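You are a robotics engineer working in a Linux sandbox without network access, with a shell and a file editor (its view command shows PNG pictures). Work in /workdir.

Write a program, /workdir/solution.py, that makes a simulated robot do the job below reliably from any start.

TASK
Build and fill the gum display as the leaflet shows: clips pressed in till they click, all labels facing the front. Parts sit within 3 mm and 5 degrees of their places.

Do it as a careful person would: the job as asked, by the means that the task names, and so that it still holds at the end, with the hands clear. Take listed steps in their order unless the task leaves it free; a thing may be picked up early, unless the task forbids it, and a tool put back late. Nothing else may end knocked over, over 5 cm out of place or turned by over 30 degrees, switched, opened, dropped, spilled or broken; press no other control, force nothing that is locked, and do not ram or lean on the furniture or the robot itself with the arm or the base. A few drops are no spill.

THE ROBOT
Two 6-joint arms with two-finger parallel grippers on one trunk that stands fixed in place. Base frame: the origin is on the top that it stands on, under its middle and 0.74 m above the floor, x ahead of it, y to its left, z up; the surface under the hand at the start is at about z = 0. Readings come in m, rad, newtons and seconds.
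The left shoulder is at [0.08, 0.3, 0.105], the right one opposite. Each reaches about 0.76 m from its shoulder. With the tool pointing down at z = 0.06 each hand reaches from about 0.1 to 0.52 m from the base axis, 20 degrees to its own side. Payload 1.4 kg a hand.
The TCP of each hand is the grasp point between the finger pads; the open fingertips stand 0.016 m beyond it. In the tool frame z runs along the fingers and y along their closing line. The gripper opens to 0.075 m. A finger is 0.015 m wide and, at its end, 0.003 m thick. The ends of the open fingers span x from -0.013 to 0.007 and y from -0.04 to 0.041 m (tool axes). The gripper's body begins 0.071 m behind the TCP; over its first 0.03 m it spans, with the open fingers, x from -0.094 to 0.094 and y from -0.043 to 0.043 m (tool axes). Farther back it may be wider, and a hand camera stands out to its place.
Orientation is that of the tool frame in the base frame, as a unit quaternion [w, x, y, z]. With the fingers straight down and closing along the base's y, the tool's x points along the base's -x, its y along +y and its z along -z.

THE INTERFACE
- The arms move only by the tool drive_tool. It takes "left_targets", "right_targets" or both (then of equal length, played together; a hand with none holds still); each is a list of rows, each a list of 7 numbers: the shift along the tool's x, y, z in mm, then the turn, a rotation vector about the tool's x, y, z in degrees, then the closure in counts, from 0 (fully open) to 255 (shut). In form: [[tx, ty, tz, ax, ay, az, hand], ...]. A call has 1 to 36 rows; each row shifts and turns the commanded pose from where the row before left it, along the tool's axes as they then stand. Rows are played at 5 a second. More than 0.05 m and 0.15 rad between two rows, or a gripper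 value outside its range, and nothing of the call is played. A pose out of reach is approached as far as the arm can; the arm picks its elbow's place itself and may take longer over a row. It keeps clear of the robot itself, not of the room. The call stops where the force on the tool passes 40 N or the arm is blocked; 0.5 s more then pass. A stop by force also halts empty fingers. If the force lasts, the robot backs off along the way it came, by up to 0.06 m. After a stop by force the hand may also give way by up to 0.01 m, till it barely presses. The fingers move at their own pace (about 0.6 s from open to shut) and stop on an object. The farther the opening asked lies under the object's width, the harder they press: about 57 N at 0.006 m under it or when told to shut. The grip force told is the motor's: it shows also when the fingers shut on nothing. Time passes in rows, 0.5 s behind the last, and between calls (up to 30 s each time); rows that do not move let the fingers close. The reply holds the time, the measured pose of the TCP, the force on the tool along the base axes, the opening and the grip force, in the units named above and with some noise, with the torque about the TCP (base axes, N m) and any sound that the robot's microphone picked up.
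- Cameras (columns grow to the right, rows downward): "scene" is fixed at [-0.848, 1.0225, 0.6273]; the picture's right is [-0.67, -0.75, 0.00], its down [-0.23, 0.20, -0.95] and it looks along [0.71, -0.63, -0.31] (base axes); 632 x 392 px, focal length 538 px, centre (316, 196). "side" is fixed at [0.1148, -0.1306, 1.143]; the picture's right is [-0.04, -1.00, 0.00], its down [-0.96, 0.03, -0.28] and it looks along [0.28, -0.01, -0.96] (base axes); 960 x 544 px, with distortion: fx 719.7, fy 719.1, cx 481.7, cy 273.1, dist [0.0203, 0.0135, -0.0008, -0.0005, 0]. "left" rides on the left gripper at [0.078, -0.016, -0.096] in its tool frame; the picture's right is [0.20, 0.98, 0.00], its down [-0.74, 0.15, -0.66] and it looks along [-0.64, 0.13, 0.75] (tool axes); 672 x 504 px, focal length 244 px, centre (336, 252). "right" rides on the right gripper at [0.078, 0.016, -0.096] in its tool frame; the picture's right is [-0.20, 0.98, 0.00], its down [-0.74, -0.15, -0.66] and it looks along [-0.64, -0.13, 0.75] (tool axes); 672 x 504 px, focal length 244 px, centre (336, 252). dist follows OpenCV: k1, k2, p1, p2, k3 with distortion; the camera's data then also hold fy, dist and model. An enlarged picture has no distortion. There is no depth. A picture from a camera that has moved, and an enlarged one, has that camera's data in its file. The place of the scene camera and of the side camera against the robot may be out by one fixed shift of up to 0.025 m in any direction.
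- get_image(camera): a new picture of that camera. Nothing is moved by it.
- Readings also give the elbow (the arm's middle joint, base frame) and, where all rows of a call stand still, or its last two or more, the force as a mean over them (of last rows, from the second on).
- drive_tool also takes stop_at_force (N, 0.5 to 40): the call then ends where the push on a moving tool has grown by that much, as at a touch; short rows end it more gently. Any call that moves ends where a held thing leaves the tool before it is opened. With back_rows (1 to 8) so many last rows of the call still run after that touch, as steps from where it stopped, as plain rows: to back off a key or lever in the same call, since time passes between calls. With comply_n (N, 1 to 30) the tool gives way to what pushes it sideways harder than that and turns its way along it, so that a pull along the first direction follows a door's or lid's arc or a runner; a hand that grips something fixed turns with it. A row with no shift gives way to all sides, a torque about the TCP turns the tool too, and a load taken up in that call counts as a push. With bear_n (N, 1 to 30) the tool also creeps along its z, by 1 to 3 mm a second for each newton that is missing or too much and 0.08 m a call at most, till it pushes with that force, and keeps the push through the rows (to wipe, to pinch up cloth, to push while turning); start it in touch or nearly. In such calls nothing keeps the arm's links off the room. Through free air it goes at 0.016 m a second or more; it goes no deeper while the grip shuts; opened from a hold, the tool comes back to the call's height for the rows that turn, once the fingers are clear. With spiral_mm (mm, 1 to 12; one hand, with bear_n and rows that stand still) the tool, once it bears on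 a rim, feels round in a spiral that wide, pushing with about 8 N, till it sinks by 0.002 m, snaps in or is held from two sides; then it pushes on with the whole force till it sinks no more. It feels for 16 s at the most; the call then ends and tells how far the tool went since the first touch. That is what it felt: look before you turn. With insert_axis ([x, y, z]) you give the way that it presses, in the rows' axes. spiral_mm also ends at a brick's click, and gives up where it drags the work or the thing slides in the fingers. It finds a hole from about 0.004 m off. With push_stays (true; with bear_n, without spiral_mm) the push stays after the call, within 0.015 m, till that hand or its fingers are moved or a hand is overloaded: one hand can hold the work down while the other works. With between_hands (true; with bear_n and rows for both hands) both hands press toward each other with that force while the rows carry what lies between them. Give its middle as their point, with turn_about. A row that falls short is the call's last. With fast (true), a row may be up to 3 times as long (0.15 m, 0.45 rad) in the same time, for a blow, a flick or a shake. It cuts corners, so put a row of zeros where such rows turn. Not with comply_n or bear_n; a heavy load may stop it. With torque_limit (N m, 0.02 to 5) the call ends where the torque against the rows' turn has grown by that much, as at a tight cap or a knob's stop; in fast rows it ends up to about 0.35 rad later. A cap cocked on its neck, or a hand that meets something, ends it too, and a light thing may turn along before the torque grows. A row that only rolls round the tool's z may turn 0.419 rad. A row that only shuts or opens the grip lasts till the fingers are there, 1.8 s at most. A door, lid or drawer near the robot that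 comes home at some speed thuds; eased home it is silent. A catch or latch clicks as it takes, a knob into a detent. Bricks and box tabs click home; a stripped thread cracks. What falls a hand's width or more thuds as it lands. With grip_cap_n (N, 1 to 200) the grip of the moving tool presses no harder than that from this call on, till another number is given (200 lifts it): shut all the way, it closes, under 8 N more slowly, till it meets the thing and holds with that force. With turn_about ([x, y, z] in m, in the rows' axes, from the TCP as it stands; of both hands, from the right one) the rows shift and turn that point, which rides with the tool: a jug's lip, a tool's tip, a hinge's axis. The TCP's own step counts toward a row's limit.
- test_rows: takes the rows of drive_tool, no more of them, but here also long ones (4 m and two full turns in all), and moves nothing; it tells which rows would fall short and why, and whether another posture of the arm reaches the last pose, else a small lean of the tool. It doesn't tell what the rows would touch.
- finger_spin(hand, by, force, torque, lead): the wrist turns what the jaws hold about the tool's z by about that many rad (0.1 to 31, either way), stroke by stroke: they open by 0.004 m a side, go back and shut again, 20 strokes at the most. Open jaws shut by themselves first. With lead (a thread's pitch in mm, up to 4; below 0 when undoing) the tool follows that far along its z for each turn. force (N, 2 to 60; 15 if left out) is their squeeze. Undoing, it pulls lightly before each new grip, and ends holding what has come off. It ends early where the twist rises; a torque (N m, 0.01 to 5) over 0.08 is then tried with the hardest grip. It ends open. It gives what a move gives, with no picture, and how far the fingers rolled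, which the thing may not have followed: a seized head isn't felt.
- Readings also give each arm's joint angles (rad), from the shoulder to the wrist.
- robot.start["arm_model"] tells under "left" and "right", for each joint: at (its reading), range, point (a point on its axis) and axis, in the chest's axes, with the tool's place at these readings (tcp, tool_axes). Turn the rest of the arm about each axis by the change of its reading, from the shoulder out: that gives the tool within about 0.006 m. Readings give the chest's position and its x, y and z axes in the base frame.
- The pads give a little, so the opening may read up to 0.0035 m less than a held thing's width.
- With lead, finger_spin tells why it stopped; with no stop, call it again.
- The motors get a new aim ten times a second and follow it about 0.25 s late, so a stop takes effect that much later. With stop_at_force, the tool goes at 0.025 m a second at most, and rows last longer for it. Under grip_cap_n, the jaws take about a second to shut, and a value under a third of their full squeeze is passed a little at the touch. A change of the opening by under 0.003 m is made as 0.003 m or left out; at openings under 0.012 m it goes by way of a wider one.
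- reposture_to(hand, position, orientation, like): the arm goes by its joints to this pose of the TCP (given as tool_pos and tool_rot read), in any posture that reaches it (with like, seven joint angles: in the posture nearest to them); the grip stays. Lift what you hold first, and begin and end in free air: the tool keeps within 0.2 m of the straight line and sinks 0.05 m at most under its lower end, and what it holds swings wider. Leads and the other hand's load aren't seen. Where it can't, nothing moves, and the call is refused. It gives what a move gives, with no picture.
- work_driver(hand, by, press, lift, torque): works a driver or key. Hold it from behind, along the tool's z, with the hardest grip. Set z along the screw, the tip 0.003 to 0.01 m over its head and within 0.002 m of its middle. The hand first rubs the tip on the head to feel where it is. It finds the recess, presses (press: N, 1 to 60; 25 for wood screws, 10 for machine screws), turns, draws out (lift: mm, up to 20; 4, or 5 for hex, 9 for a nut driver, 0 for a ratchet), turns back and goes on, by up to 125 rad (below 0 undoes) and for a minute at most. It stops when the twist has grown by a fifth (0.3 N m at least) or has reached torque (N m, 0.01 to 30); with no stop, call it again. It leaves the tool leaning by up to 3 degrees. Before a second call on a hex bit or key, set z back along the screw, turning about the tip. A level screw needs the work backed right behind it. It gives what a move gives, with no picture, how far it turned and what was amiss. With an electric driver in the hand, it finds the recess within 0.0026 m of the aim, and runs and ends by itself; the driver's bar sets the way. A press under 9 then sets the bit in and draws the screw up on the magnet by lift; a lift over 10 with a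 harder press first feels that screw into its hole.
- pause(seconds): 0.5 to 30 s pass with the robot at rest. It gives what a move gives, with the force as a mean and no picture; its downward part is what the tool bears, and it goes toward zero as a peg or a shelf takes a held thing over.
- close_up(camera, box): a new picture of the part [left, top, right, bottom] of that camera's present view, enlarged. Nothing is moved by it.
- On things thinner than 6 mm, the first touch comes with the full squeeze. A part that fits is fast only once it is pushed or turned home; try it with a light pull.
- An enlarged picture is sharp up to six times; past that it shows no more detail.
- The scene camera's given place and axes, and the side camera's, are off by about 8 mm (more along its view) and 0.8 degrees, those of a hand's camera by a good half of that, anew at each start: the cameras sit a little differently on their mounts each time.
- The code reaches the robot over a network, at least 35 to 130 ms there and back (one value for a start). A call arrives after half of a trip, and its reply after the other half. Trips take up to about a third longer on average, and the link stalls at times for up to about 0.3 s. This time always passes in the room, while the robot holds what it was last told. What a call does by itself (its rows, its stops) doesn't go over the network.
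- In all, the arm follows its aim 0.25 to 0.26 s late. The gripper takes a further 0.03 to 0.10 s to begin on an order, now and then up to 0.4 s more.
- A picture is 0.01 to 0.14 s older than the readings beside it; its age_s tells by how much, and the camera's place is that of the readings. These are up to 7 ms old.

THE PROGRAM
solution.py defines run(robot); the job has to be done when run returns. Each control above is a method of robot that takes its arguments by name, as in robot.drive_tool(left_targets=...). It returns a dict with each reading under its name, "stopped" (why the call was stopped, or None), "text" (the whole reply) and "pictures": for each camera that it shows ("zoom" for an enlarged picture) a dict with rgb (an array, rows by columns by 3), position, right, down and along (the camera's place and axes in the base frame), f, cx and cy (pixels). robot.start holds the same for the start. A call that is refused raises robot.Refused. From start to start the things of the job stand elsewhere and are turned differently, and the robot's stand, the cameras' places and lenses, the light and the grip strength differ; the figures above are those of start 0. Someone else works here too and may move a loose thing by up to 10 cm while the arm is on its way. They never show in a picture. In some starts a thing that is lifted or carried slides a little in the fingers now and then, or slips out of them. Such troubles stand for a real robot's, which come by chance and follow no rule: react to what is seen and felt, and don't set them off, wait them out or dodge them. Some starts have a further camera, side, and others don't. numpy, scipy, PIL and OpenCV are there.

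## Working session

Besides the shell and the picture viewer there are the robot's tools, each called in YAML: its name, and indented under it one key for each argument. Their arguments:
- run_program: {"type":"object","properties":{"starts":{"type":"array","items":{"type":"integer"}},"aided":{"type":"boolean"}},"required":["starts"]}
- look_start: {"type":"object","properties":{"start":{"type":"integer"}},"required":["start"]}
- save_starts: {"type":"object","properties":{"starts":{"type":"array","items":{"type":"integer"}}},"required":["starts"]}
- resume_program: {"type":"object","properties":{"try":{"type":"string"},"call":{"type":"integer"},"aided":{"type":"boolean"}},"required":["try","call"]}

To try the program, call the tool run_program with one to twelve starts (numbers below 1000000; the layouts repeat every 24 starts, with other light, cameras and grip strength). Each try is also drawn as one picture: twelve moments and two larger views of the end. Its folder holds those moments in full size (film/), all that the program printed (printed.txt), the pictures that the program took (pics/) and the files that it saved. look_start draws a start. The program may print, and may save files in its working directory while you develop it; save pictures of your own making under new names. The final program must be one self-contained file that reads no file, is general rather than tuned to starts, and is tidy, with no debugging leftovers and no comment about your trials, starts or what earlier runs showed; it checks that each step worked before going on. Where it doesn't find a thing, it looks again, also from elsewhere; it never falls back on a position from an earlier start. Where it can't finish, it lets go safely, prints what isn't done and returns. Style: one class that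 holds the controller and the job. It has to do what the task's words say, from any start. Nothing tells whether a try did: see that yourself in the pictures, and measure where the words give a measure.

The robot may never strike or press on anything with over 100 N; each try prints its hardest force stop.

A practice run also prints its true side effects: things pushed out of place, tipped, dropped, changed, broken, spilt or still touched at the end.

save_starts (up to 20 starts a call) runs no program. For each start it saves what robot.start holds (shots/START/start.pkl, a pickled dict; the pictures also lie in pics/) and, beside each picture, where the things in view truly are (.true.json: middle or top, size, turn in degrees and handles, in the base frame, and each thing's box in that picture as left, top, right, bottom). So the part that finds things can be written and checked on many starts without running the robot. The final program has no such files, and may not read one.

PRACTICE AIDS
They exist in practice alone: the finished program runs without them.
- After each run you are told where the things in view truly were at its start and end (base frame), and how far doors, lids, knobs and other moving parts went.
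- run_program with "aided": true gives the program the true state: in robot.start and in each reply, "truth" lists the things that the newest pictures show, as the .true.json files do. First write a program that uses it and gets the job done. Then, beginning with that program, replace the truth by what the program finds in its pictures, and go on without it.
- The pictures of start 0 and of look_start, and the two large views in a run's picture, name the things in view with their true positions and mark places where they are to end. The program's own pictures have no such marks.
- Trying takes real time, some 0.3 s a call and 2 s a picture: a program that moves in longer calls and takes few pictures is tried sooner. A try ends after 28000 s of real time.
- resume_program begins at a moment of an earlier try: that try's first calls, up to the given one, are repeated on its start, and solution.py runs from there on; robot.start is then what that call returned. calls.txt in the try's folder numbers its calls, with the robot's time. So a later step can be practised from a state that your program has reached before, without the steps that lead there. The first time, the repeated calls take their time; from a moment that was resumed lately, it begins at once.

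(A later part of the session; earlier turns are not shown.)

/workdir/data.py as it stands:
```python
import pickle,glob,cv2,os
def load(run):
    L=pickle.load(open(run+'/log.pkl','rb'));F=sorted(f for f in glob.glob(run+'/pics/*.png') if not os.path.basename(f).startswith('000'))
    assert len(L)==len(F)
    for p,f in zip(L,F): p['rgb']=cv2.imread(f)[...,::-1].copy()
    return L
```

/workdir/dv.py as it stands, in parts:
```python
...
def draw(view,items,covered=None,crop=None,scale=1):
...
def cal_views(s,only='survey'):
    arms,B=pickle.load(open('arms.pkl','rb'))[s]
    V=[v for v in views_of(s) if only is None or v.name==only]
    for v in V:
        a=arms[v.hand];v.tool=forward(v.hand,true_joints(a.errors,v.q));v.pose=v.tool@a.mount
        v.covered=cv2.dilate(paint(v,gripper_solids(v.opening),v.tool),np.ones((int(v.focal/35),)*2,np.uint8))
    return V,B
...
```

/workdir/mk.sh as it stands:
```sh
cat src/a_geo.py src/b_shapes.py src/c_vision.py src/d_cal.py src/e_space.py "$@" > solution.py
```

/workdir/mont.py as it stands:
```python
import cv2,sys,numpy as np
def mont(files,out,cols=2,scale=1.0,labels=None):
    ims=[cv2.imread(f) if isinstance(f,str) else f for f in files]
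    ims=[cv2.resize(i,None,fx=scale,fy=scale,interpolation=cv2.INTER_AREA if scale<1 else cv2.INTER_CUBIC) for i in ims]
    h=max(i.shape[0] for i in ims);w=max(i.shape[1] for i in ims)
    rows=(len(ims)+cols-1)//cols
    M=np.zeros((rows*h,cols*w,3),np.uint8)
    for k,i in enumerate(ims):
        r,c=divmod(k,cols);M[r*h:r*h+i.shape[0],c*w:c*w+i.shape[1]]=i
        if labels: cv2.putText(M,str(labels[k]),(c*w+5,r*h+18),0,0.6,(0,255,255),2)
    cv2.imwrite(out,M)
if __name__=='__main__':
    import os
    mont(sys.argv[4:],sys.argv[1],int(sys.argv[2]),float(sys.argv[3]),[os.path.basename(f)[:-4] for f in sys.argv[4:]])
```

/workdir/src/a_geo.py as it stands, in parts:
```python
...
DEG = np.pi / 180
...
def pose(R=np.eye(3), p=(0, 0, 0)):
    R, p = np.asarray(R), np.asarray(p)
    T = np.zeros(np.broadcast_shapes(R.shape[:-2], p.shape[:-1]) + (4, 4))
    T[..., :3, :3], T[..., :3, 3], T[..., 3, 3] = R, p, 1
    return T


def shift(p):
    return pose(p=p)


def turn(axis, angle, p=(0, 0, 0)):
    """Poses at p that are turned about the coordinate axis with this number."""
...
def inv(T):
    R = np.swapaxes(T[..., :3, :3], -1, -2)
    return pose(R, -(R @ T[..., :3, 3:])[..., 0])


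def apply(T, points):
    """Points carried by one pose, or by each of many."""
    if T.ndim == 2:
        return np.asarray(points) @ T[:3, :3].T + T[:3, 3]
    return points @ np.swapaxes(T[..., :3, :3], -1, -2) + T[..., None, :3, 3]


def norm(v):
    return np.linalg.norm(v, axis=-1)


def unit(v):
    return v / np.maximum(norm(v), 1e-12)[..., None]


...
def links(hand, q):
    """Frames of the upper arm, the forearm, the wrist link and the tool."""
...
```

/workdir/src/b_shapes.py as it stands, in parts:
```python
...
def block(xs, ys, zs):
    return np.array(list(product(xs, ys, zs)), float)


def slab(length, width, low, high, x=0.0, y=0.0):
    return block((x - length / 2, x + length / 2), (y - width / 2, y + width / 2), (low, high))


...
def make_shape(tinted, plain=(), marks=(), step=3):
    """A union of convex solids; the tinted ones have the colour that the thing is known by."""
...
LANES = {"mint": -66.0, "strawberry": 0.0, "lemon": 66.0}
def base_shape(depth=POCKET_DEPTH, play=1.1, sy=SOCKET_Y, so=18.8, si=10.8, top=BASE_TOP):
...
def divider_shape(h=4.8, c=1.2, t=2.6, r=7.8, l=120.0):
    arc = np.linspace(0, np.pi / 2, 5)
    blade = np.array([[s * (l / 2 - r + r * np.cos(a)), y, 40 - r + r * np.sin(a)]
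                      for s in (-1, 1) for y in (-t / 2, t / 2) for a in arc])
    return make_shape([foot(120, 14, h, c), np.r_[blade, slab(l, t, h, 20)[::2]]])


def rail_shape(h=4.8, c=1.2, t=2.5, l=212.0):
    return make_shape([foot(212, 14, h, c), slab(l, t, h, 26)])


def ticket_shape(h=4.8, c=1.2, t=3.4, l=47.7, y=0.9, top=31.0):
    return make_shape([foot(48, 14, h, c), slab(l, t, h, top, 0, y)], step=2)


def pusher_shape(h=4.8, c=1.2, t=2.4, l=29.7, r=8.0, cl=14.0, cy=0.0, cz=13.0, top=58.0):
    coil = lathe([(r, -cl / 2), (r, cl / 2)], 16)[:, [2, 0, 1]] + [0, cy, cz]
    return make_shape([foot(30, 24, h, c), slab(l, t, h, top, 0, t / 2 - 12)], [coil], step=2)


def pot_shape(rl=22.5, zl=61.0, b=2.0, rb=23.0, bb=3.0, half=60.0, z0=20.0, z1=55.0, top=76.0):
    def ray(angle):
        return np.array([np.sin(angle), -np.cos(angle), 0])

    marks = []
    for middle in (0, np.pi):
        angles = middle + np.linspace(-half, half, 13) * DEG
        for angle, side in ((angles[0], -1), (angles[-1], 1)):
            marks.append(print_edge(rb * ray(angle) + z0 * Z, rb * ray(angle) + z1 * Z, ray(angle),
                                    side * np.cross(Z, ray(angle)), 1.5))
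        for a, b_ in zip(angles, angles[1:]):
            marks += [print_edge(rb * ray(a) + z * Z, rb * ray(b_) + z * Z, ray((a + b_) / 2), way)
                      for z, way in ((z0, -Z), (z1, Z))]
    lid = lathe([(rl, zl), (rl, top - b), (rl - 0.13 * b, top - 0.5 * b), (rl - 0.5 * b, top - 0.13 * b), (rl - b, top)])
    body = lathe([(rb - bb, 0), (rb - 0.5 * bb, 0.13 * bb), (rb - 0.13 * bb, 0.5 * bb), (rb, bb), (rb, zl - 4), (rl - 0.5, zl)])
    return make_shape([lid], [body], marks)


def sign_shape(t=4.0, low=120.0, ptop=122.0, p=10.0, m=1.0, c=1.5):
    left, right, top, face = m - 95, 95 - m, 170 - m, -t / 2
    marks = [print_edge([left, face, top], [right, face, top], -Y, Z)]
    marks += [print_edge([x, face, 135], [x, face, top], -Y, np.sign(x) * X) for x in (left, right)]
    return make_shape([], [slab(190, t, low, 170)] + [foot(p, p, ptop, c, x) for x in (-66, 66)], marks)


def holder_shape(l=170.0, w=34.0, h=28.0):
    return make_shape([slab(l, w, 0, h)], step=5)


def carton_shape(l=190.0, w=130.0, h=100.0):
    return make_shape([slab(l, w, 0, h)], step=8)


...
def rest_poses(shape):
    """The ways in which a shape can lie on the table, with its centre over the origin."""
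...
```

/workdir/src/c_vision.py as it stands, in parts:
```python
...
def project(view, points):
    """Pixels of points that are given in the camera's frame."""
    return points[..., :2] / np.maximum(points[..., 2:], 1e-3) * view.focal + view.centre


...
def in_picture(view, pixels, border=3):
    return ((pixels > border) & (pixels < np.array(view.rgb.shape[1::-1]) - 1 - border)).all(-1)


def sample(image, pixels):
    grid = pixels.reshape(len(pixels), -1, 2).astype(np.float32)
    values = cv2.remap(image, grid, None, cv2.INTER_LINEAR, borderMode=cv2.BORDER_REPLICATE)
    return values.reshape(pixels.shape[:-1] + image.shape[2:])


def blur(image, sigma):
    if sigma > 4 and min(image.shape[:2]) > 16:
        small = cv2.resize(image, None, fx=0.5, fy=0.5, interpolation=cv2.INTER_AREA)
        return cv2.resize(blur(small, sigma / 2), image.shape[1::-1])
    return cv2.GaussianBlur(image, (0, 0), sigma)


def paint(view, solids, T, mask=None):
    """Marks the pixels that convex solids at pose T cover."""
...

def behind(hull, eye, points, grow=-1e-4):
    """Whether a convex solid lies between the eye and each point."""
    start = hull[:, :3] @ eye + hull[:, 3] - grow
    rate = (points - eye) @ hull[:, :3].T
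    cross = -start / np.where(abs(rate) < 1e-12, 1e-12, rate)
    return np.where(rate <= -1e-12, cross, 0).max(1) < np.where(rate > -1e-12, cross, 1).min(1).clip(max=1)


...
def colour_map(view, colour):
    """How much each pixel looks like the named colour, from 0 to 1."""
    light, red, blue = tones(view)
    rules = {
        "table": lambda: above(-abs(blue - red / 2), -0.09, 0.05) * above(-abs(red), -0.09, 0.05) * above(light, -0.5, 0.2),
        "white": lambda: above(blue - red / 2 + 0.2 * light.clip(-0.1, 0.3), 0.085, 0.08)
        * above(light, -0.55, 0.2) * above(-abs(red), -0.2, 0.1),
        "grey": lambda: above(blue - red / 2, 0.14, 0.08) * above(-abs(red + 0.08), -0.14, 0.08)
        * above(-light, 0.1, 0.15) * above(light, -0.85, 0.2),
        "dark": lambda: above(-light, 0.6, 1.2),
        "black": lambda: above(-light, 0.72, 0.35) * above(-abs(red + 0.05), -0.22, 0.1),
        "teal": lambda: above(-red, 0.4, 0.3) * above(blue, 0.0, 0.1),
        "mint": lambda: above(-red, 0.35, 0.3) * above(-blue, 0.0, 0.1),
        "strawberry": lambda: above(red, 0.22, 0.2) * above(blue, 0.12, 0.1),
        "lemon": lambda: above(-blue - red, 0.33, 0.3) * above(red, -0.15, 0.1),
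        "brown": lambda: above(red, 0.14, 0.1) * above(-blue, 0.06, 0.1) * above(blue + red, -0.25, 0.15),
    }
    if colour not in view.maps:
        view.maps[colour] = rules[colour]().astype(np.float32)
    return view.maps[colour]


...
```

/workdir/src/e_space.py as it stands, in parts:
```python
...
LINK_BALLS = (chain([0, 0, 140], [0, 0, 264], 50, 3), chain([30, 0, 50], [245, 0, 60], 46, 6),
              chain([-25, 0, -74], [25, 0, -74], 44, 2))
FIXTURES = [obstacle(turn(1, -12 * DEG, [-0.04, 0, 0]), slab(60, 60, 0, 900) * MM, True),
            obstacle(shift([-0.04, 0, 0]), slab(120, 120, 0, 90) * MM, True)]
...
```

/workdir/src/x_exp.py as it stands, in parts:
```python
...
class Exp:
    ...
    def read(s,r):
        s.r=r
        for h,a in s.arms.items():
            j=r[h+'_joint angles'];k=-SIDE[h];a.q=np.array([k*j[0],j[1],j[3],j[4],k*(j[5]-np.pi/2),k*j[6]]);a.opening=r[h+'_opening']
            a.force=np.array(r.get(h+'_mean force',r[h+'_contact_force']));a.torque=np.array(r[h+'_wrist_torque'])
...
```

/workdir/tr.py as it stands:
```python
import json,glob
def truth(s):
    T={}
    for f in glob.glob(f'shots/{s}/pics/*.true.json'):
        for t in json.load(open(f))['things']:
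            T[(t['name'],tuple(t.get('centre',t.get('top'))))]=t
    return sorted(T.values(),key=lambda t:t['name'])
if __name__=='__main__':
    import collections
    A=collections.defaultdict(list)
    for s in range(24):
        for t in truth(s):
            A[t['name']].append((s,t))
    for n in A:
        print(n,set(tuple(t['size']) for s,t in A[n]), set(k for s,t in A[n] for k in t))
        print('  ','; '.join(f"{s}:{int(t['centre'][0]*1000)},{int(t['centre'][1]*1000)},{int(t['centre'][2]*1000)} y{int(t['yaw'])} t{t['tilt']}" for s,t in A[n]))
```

View /workdir/v/a.png

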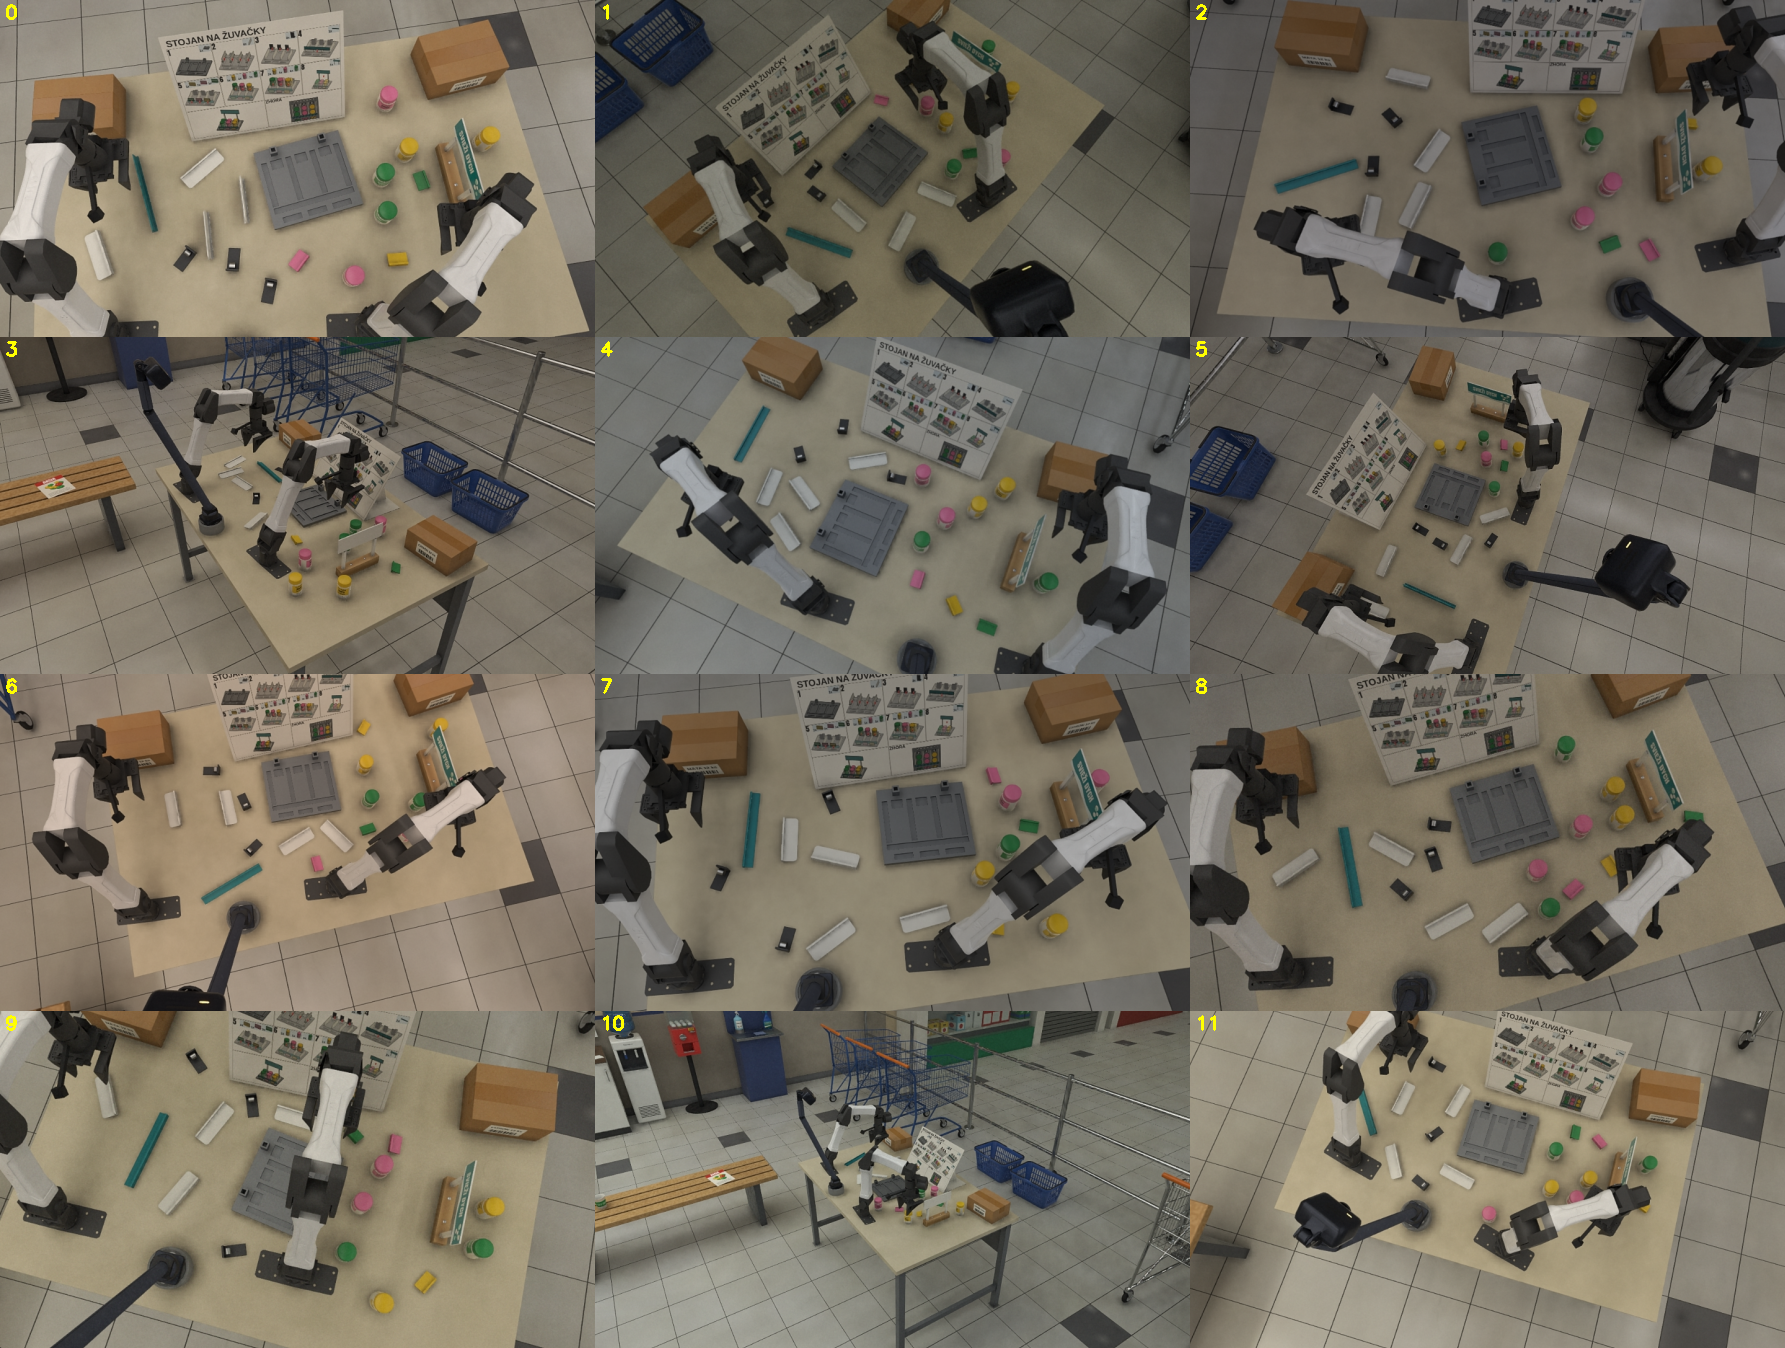

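```bash
cd /workdir && python - <<'E'
import re
s=open('src/b_shapes.py').read()
s=s.replace("def pot_shape(rl=22.5, zl=61.0, b=2.0, rb=23.0, bb=3.0, half=60.0, z0=20.0, z1=55.0, top=76.0):","def pot_shape(rl=22.5, zl=59.7, b=0.7, rb=23.2, bb=3.0, half=60.0, z0=23.0, z1=55.5, top=76.0):")
s=s.replace("def sign_shape(t=4.0, low=120.0, ptop=122.0, p=10.0, m=1.0, c=1.5):","def sign_shape(t=3.8, low=121.0, ptop=122.0, p=10.0, m=0.0, c=0.5):")
a=s.index("    left, right, top, face = m - 95");b=s.index("def holder_shape")
s=s[:a]+'''    return make_shape([slab(190, t, low, 170)] + [slab(p, p, 0, ptop, x) for x in (-66, 66)])


def leaflet_shape(slope=55.0, l=420.0, h=297.0, z=3.0):
    return make_shape([apply(turn(0, slope * DEG, z * Z), block((-l / 2, l / 2), (0, h), (-3, 0)))], step=10)


'''+s[b:]
open('src/b_shapes.py','w').write(s)
s=open('src/c_vision.py').read()
s=s.replace('''        "mint": lambda''','''        "printed": lambda: np.maximum(colour_map(view, "teal"), colour_map(view, "white")),
        "other": lambda: 1 - colour_map(view, "table"),
        "mint": lambda''')
open('src/c_vision.py','w').write(s)
E
cat > src/g_find.py <<'E'
def level_grid(centre, counts, cell):
    steps = [np.arange(-count, count + 1) * cell for count in counts]
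    return centre + np.stack(np.meshgrid(*steps, 0, indexing="ij"), -1)[:, :, 0]


def from_above(view, colour, grid):
    """How much each point of a grid has the colour (-1 to 1, or 0 if hidden), and whether it shows."""
    seen = apply(inv(view.pose), grid)
    pixels = project(view, seen)
    shown = in_picture(view, pixels) & (seen[..., 2] > 0.02) & (sample(view.covered, pixels) == 0)
    return (2 * sample(colour_map(view, colour), pixels) - 1) * shown, shown


def spots(kind, views, centre, reach):
    """Places, the likeliest first, where the views agree on a patch of this kind's colour."""
    cell = kind.shape.radius / 7
    middle = np.concatenate(kind.shape.solids[:kind.shape.tinted]).mean(0)
    found = []
    for height in np.unique((apply(kind.rests, middle[None])[:, 0, 2] / cell / 3).round()) * cell * 3:
        grid = level_grid(centre + height * Z, np.ceil(np.divide(reach, cell)), cell)
        tint, shown = np.sum([from_above(view, kind.colour, grid) for view in views], 0, np.float32)
        share = (tint + shown) / (2 * shown + 0.3 * len(views))
        peak = blur(share, 2) - 0.7 * blur(share, 7)
        tops = (peak == cv2.dilate(peak, np.ones((5, 5)))) & (peak > 0.07)
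        found += zip(peak[tops], grid[tops])
    return [spot for _, spot in sorted(found, key=lambda item: -item[0])]


def match(kind, views, spot, level):
    """How well each resting pose's silhouette fits near a spot, and where it fits best."""
    shape, cell, half, slide = kind.shape, kind.shape.radius / 12, 18, 7
    size, poses = 2 * half + 1, shift([*spot[:2], level]) @ kind.rests
    grid = level_grid(spot, [half + slide] * 2, cell)
    patches = [(*from_above(view, kind.colour, grid), view.pose[:3, 3]) for view in views]
    sharpness = np.array([(eye[2] - spot[2]) / norm(eye - spot) ** 2 for _, _, eye in patches])
    weights = sharpness * [shown[half - 3:3 - half, half - 3:3 - half].mean() for _, shown, _ in patches]
    best, score = np.argsort(-weights)[:5], 0
    for k in best:
        tint, _, eye = patches[k]
        drawn = np.zeros((len(poses), 2 * size, 2 * size, 2), np.uint8)
        for number, solid in list(enumerate(shape.solids))[::-1]:
            ray = apply(poses, solid) - eye
            flat = (eye - spot + ray * (spot[2] - eye[2]) / np.minimum(ray[..., 2:], -0.01))[..., 1::-1]
            for canvas, corners in zip(drawn, (2 * flat / cell + size).astype(np.int32)):
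                cv2.fillConvexPoly(canvas, cv2.convexHull(corners), (255 * (number < shape.tinted), 255))
        inside, whole = cv2.split(cv2.resize(np.concatenate(drawn), None, fx=0.5, fy=0.5, interpolation=cv2.INTER_AREA))
        inside, ring = (part.reshape(len(poses), -1).astype(np.float32) ** 2
                        for part in (inside, cv2.dilate(whole, np.ones((5, 5))) - whole))
        pattern = inside / (inside.sum(1)[:, None] + 1) - ring / (ring.sum(1)[:, None] + 1)
        windows = np.lib.stride_tricks.sliding_window_view(tint, (size, size)).reshape(-1, size * size)
        score += sharpness[k] * pattern @ windows.T
    offsets = level_grid(np.zeros(3), [slide] * 2, cell).reshape(-1, 3)[score.argmax(1)]
    return score.max(1) / (2 * weights[best].sum() + 0.3 * sharpness.max()), shift(offsets) @ poses


E
cat > t3.py <<'E'
from dv import *
exec(open('src/g_find.py').read())
def yaws(R,n,step=7.5): return turn(2,np.arange(n)*step*DEG)@R
def K(name,sh,col,rests,count): return Record(name=name,shape=sh,colour=col,rests=np.concatenate(rests),count=count)
def up(sh): return shift(-sh.centre*[1,1,0])
def lying(sh): return [R for R in rest_poses(sh) if R[2,1]>.5][0]
KS=[]
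sh=leaflet_shape();KS.append(K('leaflet',sh,'white',[yaws(up(sh),48)],1))
sh=carton_shape();KS.append(K('carton',sh,'brown',[yaws(up(sh),24)],2))
sh=holder_shape();KS.append(K('holder',sh,'brown',[yaws(up(sh),24)],1))
sh=base_shape();KS.append(K('base',sh,'grey',[yaws(up(sh),24)],1))
sh=sign_shape();KS.append(K('sign',sh,'printed',[yaws(shift(.004*Z),24)],1))
sh=pot_shape()
for c in LANES: KS.append(K('pot',sh,c,[yaws(up(sh),1)],2))
sh=rail_shape();KS.append(K('rail',sh,'teal',[yaws(up(sh),24),yaws(lying(sh),48)],1))
sh=divider_shape();KS.append(K('divider',sh,'white',[yaws(up(sh),24),yaws(lying(sh),48)],4))
sh=pusher_shape();KS.append(K('pusher',sh,'black',[yaws(R,24,15) for R in rest_poses(sh)],3))
sh=ticket_shape()
for c in LANES: KS.append(K('ticket',sh,c,[yaws(up(sh),12,15),yaws(lying(sh),24,15)],1))
def survey(s):
    V,B=cal_views(s);out=[];T=truth(s)
    for k in KS:
        t0=time.time();C=[]
        for sp in spots(k,V,np.array([.38,0,0]),[.5,.95])[:2*k.count+3]:
            sc,P=match(k,V,sp,0);C.append((sc.max(),P[sc.argmax()],sp))
        txt=''
        for i in range(k.count+1):
            C.sort(key=lambda c:-c[0])
            if not C: break
            sc,P,sp=C.pop(0);c=apply(P,k.shape.centre)
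            d=min([norm(c[:2]-t['centre'][:2]) for t in T if t['name'].endswith(k.name) and (k.colour not in LANES or k.colour in t['name'])]+[9])
            if i==k.count: txt+=' (%.2f)'%sc;break
            txt+=' %.2f'%sc+(':%d'%(d*1e3) if d<9 else '');out.append((k,P))
            for v in V: paint(v,k.shape.solids,P,v.covered)
            for j,(_,_,sp2) in enumerate(C):
                if norm(sp2-sp)<2*k.shape.radius: sc,P2=match(k,V,sp2,0);C[j]=(sc.max(),P2[sc.argmax()],sp2)
        print(k.name[:4]+txt,end=' | ')
    print()
    return V,out
if __name__=='__main__':
    O={}
    for s in map(int,sys.argv[1:]):
        t0=time.time();print(s,end=' ');V,out=survey(s);O[s]=[(k.name,k.colour,P) for k,P in out]
    print(time.time()-t0);pickle.dump(O,open('found.pkl','wb'))
    mont([draw(V[i],[(k.shape,P) for k,P in out]) for i in (1,2,4,5,8,10)],'v/a.png',3)
E
python t3.py 0 1 2 3
```

```text
0 leaf 0.49 (0.43) | cart 0.68 0.57 (0.34) | hold 0.44 (0.42) | base 0.84:9 (0.21) | sign 0.40:799 (0.40) | pot 0.84:10 0.81:13 (0.34) | pot 0.89:10 0.80:18 (0.27) | pot 0.79:16 0.67:21 (0.34) | rail 0.42:6 (0.44) | divi 0.74:4 0.69:5 0.55:6 0.47:6 (0.34) | push 0.65:5 0.59:4 0.51:120 (0.43) | tick 0.75:15 (0.19) | tick 0.81 (0.24) | tick 0.80 (0.17) | 
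1 leaf 0.54 (0.50) | cart 0.71 0.57 (0.10) | hold 0.78 (0.49) | base 0.86:5 (0.17) | sign 0.50:694 (0.36) | pot 0.79:4 0.72:1 (0.31) | pot 0.90:2 0.84:2 (0.24) | pot 0.86:5 0.81:3 (0.29) | rail 0.80:10 (0.29) | divi 0.90:3 0.86:2 0.83:5 0.76:1 (0.73) | push 0.67:2 0.65:78 0.62:1 (0.37) | tick 0.79:2 (0.17) | tick 0.81 (0.21) | tick 0.77 (0.16) | 
2 leaf 0.51 (0.41) | cart 0.81 0.66 (0.65) | hold 0.35 (0.30) | base 0.84:1 (0.18) | sign 0.36:445 (0.27) | pot 0.81:4 0.79:3 (0.33) | pot 0.85:3 0.84:4 (0.35) | pot 0.82:0 0.75:2 (0.33) | rail 0.83:6 | divi 0.87:3 0.84:6 0.77:4 0.76:0 (0.70) | push 0.69:8 0.79:7 0.68:136 (0.67) | tick 0.71:5 (0.17) | tick 0.71 (0.19) | tick 0.53 (0.15) | 
3 leaf 0.53 (0.50) | cart 0.71 0.67 (0.44) | hold 0.44 (0.40) | base 0.82:14 (0.21) | sign 0.42:537 (0.37) | pot 0.84:12 0.81:9 (0.31) | pot 0.92:8 0.86:13 (0.17) | pot 0.82:13 0.79:13 (0.29) | rail 0.73:2 (0.51) | divi 0.86:5 0.85:3 0.83:2 0.82:2 (0.65) | push 0.67:148 0.66:6 0.61:5 (0.43) | tick 0.64:16 (0.21) | tick 0.81 (0.21) | tick 0.83 (0.18) | 
3.2791640758514404
```

View /workdir/v/a.png

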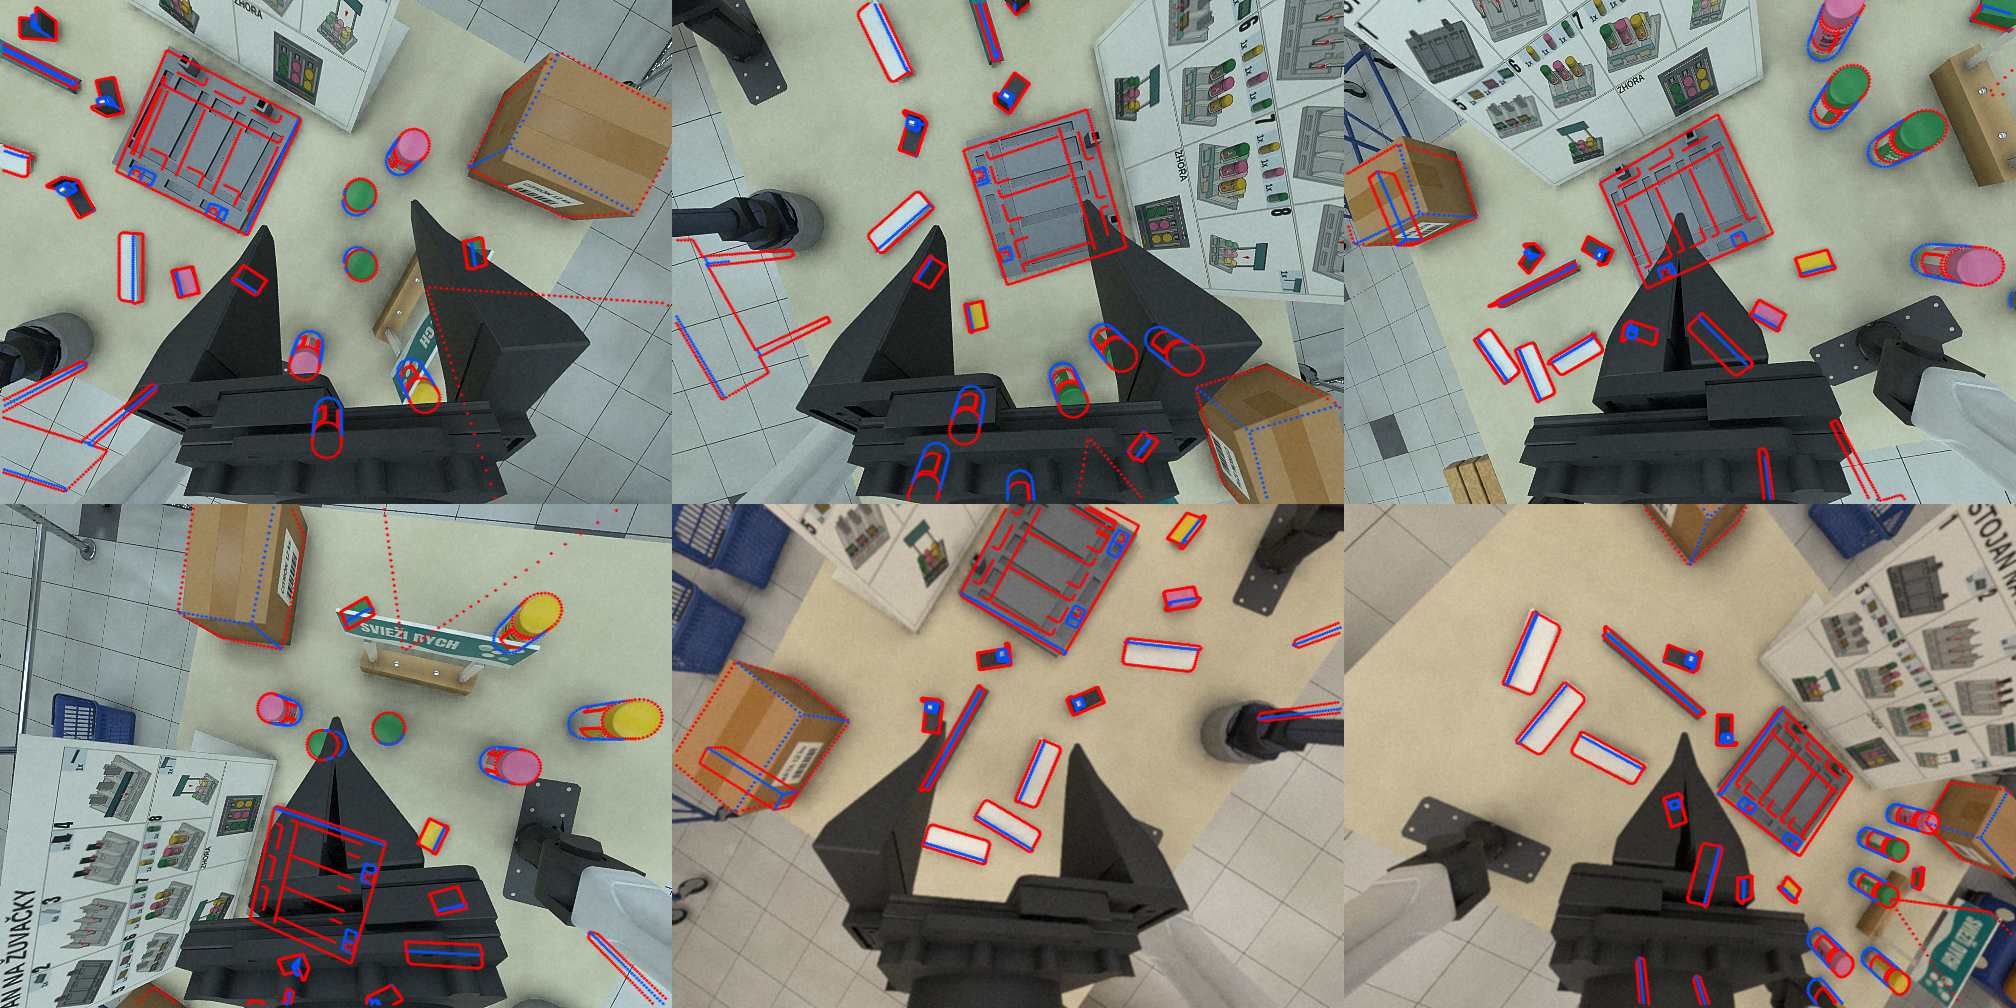

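```bash
cd /workdir && python - <<'E'
s=open('src/b_shapes.py').read()
s=s.replace('''    return make_shape([slab(190, t, low, 170)] + [slab(p, p, 0, ptop, x) for x in (-66, 66)])
''','''    posts = [slab(p, p, 0, ptop, x) for x in (-66, 66)]
    return make_shape([slab(190, 0.4, low, 170, 0, 0.2 - t / 2)], [slab(190, t - 0.4, low, 170, 0, 0.2), *posts])
''')
open('src/b_shapes.py','w').write(s)
s=open('src/c_vision.py').read()
s=s.replace('''        "printed": lambda: np.maximum(colour_map(view, "teal"), colour_map(view, "white")),
''','')
s=s.replace('''def behind(hull''','''def cover(view, solids, T, margin=0.014):
    """Hides convex solids in a view, with a margin (rad) round them."""
    width = 2 * round(view.focal * margin) + 1
    view.covered = view.covered | cv2.dilate(paint(view, solids, T), np.ones((width, width), np.uint8))


def behind(hull''')
open('src/c_vision.py','w').write(s)
s=open('src/g_find.py').read()
a=s.index('def match(')
s=s[:a]+'''def silhouettes(shape, poses, eye, spot, cell, size):
    """For each pose, the tinted part of a shape and a ring round all of it, as cast on a level grid."""
    ray = [apply(poses, solid) - eye for solid in shape.solids]
    flat = [eye - spot + r * (spot[2] - eye[2]) / np.minimum(r[..., 2:], -0.01) for r in ray]
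    corners = [(2 * points[..., 1::-1] / cell + size).astype(np.int32) for points in flat]
    drawn = np.zeros((len(poses), 2 * size, 2 * size, 2), np.uint8)
    for k, far_to_near in enumerate(np.argsort([-norm(r.mean(1)) for r in ray], 0).T.tolist()):
        for number in far_to_near:
            cv2.fillConvexPoly(drawn[k], cv2.convexHull(corners[number][k]), (255 * (number < shape.tinted), 255))
    inside, whole = cv2.split(cv2.resize(np.concatenate(drawn), None, fx=0.5, fy=0.5, interpolation=cv2.INTER_AREA))
    ring = cv2.dilate(whole, np.ones((5, 5))) - whole
    return (np.float32([inside, ring]).reshape(2, len(poses), -1) / 255) ** 2


def match(kind, views, spot, level):
    """How well each resting pose's silhouette fits near a spot (up to 1), and where it fits best."""
    cell, half, slide = kind.shape.radius / 12, 18, 7
    size, poses = 2 * half + 1, shift([*spot[:2], level]) @ kind.rests
    grid = level_grid(spot, [half + slide] * 2, cell)
    eyes = np.array([view.pose[:3, 3] for view in views])
    sharpness = (eyes[:, 2] - spot[2]).clip(1e-3) / norm(eyes - spot) ** 2
    patches = np.float32([from_above(view, kind.colour, grid) for view in views] * sharpness[:, None, None, None])
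    sums, doubt = 0, 0
    for k in np.argsort(-patches[:, 1, half:-half, half:-half].sum((1, 2)))[:5]:
        patterns = silhouettes(kind.shape, poses, eyes[k], spot, cell, size)
        windows = np.lib.stride_tricks.sliding_window_view(patches[k], (size, size), (1, 2))
        sums += np.array([patterns @ window.reshape(-1, size * size).T for window in windows])
        doubt = np.maximum(doubt, 0.2 * sharpness[k] * patterns.sum(2).max(1)[:, None, None])
    inside, ring = sums[0] / (sums[1] + doubt + 1e-6)
    score = (inside - ring) / 2
    return score.max(1), shift(level_grid(np.zeros(3), [slide] * 2, cell).reshape(-1, 3)[score.argmax(1)]) @ poses


'''
open('src/g_find.py','w').write(s)
s=open('t3.py').read()
s=s.replace("exec(open('src/g_find.py').read())","exec(open('src/g_find.py').read());exec(open('src/e_space.py').read())")
s=s.replace("K('sign',sh,'printed',[yaws(shift(.004*Z),24)],1)","K('sign',sh,'teal',[yaws(shift(.004*Z),48)],1)")
s=s.replace("K('leaflet',sh,'white',[yaws(up(sh),48)],1)","K('leaflet',sh,'other',[yaws(turn(2,-130*DEG)@up(sh),17,5)],1)")
s=s.replace("for v in V: paint(v,k.shape.solids,P,v.covered)","for v in V: cover(v,k.shape.solids,P,.01+.1*k.shape.radius)")
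s=s.replace("spots(k,V,np.array([.38,0,0]),[.5,.95])","(spots(k,V,np.array([.38,0,0]),[.5,.95]) if k.name!='leaflet' else [B[:3,3]+[x,y,.12] for x in (.3,) for y in (-.15,0,.15)])")
s=s.replace("out=[];T=truth(s)","""out=[];T=truth(s)
    cube=unit(block(*[(-1,0,1)]*3))
    for v in V:
        for o in FIXTURES: cover(v,[block(*[(-1,1)]*3)*(o.half+[o.radius,o.radius,0])],pose(o.axes,o.centre))
        for F,b in zip(links(v.hand,v.q),LINK_BALLS[:2]): cover(v,[np.concatenate([x[:3]+x[3]*cube for x in b]+[.05*cube])],F)""")
open('t3.py','w').write(s)
E
python t3.py 0 1 2 4 5 6 7 8 9 10 11 3
```

```text
0 leaf 0.50 (0.33) | cart 0.70 0.63 (0.37) | hold 0.44 (0.37) | base 0.84:9 (0.20) | sign 0.45:77 | pot 0.81:10 0.79:13 (0.38) | pot 0.85:10 0.80:18 (0.24) | pot 0.79:18 0.65:21 (0.34) | rail 0.49:6 (0.45) | divi 0.79:5 0.54:6 0.53:14 0.45:4 (0.34) | push 0.71:5 0.62:4 0.53:120 (0.47) | tick 0.74:15 | tick 0.81 | tick 0.81 | 
1 leaf 0.47 (0.38) | cart 0.74 0.65 (0.08) | hold 0.44 (0.41) | base 0.85:5 (0.20) | sign 0.46:144 (0.46) | pot 0.76:1 0.70:1 (0.32) | pot 0.82:2 0.80:1 (0.25) | pot 0.82:5 0.78:3 (0.26) | rail 0.76:10 (0.20) | divi 0.86:3 0.83:3 0.80:5 0.79:1 (0.45) | push 0.69:78 0.66:4 0.63:1 (0.41) | tick 0.77:2 | tick 0.80 | tick 0.76 | 
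2 leaf 0.51 (0.50) | cart 0.73 0.66 (0.36) | hold 0.37 (0.10) | base 0.83:1 (0.26) | sign 0.42:7 | pot 0.79:3 0.78:4 (0.30) | pot 0.85:3 0.83:4 (0.32) | pot 0.80:0 0.73:4 (0.34) | rail 0.81:6 | divi 0.83:6 0.83:5 0.79:4 0.70:3 (0.45) | push 0.70:136 0.69:6 0.69:6 (0.42) | tick 0.77:4 | tick 0.70 | tick 0.59 | 
4 leaf 0.42 (0.51) | cart 0.74 0.70 (0.33) | hold 0.36 (0.26) | base 0.84:6 (0.21) | sign 0.46:128 | pot 0.79:7 0.71:3 (0.24) | pot 0.85:6 0.83:8 (0.24) | pot 0.81:7 0.75:5 (0.28) | rail 0.71:16 | divi 0.85:10 0.85:8 0.83:10 0.82:9 (0.45) | push 0.71:258 0.67:10 0.66:13 (0.45) | tick 0.75:5 | tick 0.79 | tick 0.77 | 
5 leaf 0.46 (0.38) | cart 0.73 0.72 (0.30) | hold 0.50 (0.41) | base 0.83:17 (0.15) | sign 0.49:19 (0.46) | pot 0.79:17 0.78:12 (0.31) | pot 0.84:14 0.80:17 (0.37) | pot 0.81:16 0.78:15 (0.23) | rail 0.62:4 (0.45) | divi 0.83:11 0.82:7 0.81:7 0.78:11 (0.44) | push 0.72:9 0.69:10 0.67:88 (0.43) | tick 0.77:13 | tick 0.78 | tick 0.72 | 
6 leaf 0.42 (0.34) | cart 0.75 0.73 (0.40) | hold 0.48 (0.29) | base 0.85:12 (0.16) | sign 0.45:146 | pot 0.78:9 0.67:5 (0.40) | pot 0.82:5 0.46:8 (0.15) | pot 0.76:8 0.52:4 (0.36) | rail 0.77:10 (0.25) | divi 0.84:10 0.83:4 0.81:13 0.76:8 (0.44) | push 0.62:8 0.61:151 0.56:796 (0.55) | tick 0.77:7 | tick 0.71 | tick 0.65 | 
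7 leaf 0.52 (0.52) | cart 0.74 0.73 (0.39) | hold 0.52 (0.44) | base 0.85:3 (0.16) | sign 0.45:96 | pot 0.79:3 0.77:3 (0.32) | pot 0.80:4 0.34:2 (0.33) | pot 0.83:3 0.80:6 (0.32) | rail 0.65:3 (0.22) | divi 0.85:5 0.81:4 0.81:8 0.45:8 (0.45) | push 0.65:5 0.63:3 0.57:234 (0.48) | tick 0.79:2 | tick 0.74 | tick 0.79 | 
8 leaf 0.51 (0.41) | cart 0.65 0.55 (0.44) | hold 0.46 (0.34) | base 0.76:14 (0.19) | sign 0.46:156 | pot 0.78:11 0.66:9 (0.31) | pot 0.77:7 0.71:8 (0.33) | pot 0.75:7 0.74:7 (0.41) | rail 0.39:8 (0.30) | divi 0.65:11 0.55:10 0.45:6 0.45:11 (0.43) | push 0.58:9 0.46:479 0.41:101 (0.33) | tick 0.67:7 (0.15) | tick 0.80 (0.18) | tick 0.77 (0.17) | 
9 leaf 0.38 (0.31) | cart 0.76 0.73 (0.31) | hold 0.52 (0.43) | base 0.82:8 (0.13) | sign 0.45:152 | pot 0.78:6 0.69:11 (0.27) | pot 0.85:3 0.84:2 (0.27) | pot 0.76:6 0.73:7 (0.49) | rail 0.75:0 (0.46) | divi 0.83:1 0.82:2 0.81:2 0.81:3 (0.45) | push 0.74:2 0.70:3 0.70:196 (0.43) | tick 0.76:4 | tick 0.76 | tick 0.74 (0.37) | 
10 leaf 0.50 (0.31) | cart 0.77 0.75 (0.34) | hold 0.49 (0.34) | base 0.83:7 (0.17) | sign 0.46:140 (0.46) | pot 0.82:1 0.78:4 (0.27) | pot 0.85:3 0.83:4 (0.33) | pot 0.74:3 0.40:87 | rail 0.78:3 (0.45) | divi 0.82:1 0.79:2 0.74:0 0.45:5 (0.44) | push 0.79:3 0.75:176 0.74:3 (0.49) | tick 0.75:5 | tick 0.86 | tick | 
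11 leaf 0.47 (0.37) | cart 0.76 0.69 (0.14) | hold 0.47 | base 0.84:1 (0.15) | sign 0.46:79 | pot 0.78:5 0.59:9 (0.17) | pot 0.84:5 0.70:4 (0.31) | pot 0.80:4 0.79:7 (0.30) | rail 0.75:7 (0.48) | divi 0.80:1 0.80:9 0.78:7 0.77:11 (0.44) | push 0.67:6 0.65:173 0.65:5 (0.42) | tick 0.68:8 | tick 0.68 | tick 0.72 | 
3 leaf 0.45 (0.39) | cart 0.75 0.71 (0.47) | hold 0.40 (0.21) | base 0.82:14 (0.23) | sign 0.45:87 | pot 0.81:9 0.75:13 (0.29) | pot 0.85:15 0.83:11 (0.15) | pot 0.80:13 0.78:13 (0.27) | rail 0.74:2 (0.45) | divi 0.84:4 0.84:3 0.81:2 0.81:4 (0.44) | push 0.70:148 0.69:6 0.67:5 (0.41) | tick 0.61:16 (0.22) | tick 0.81 | tick 0.83 | 
2.7365634441375732
```

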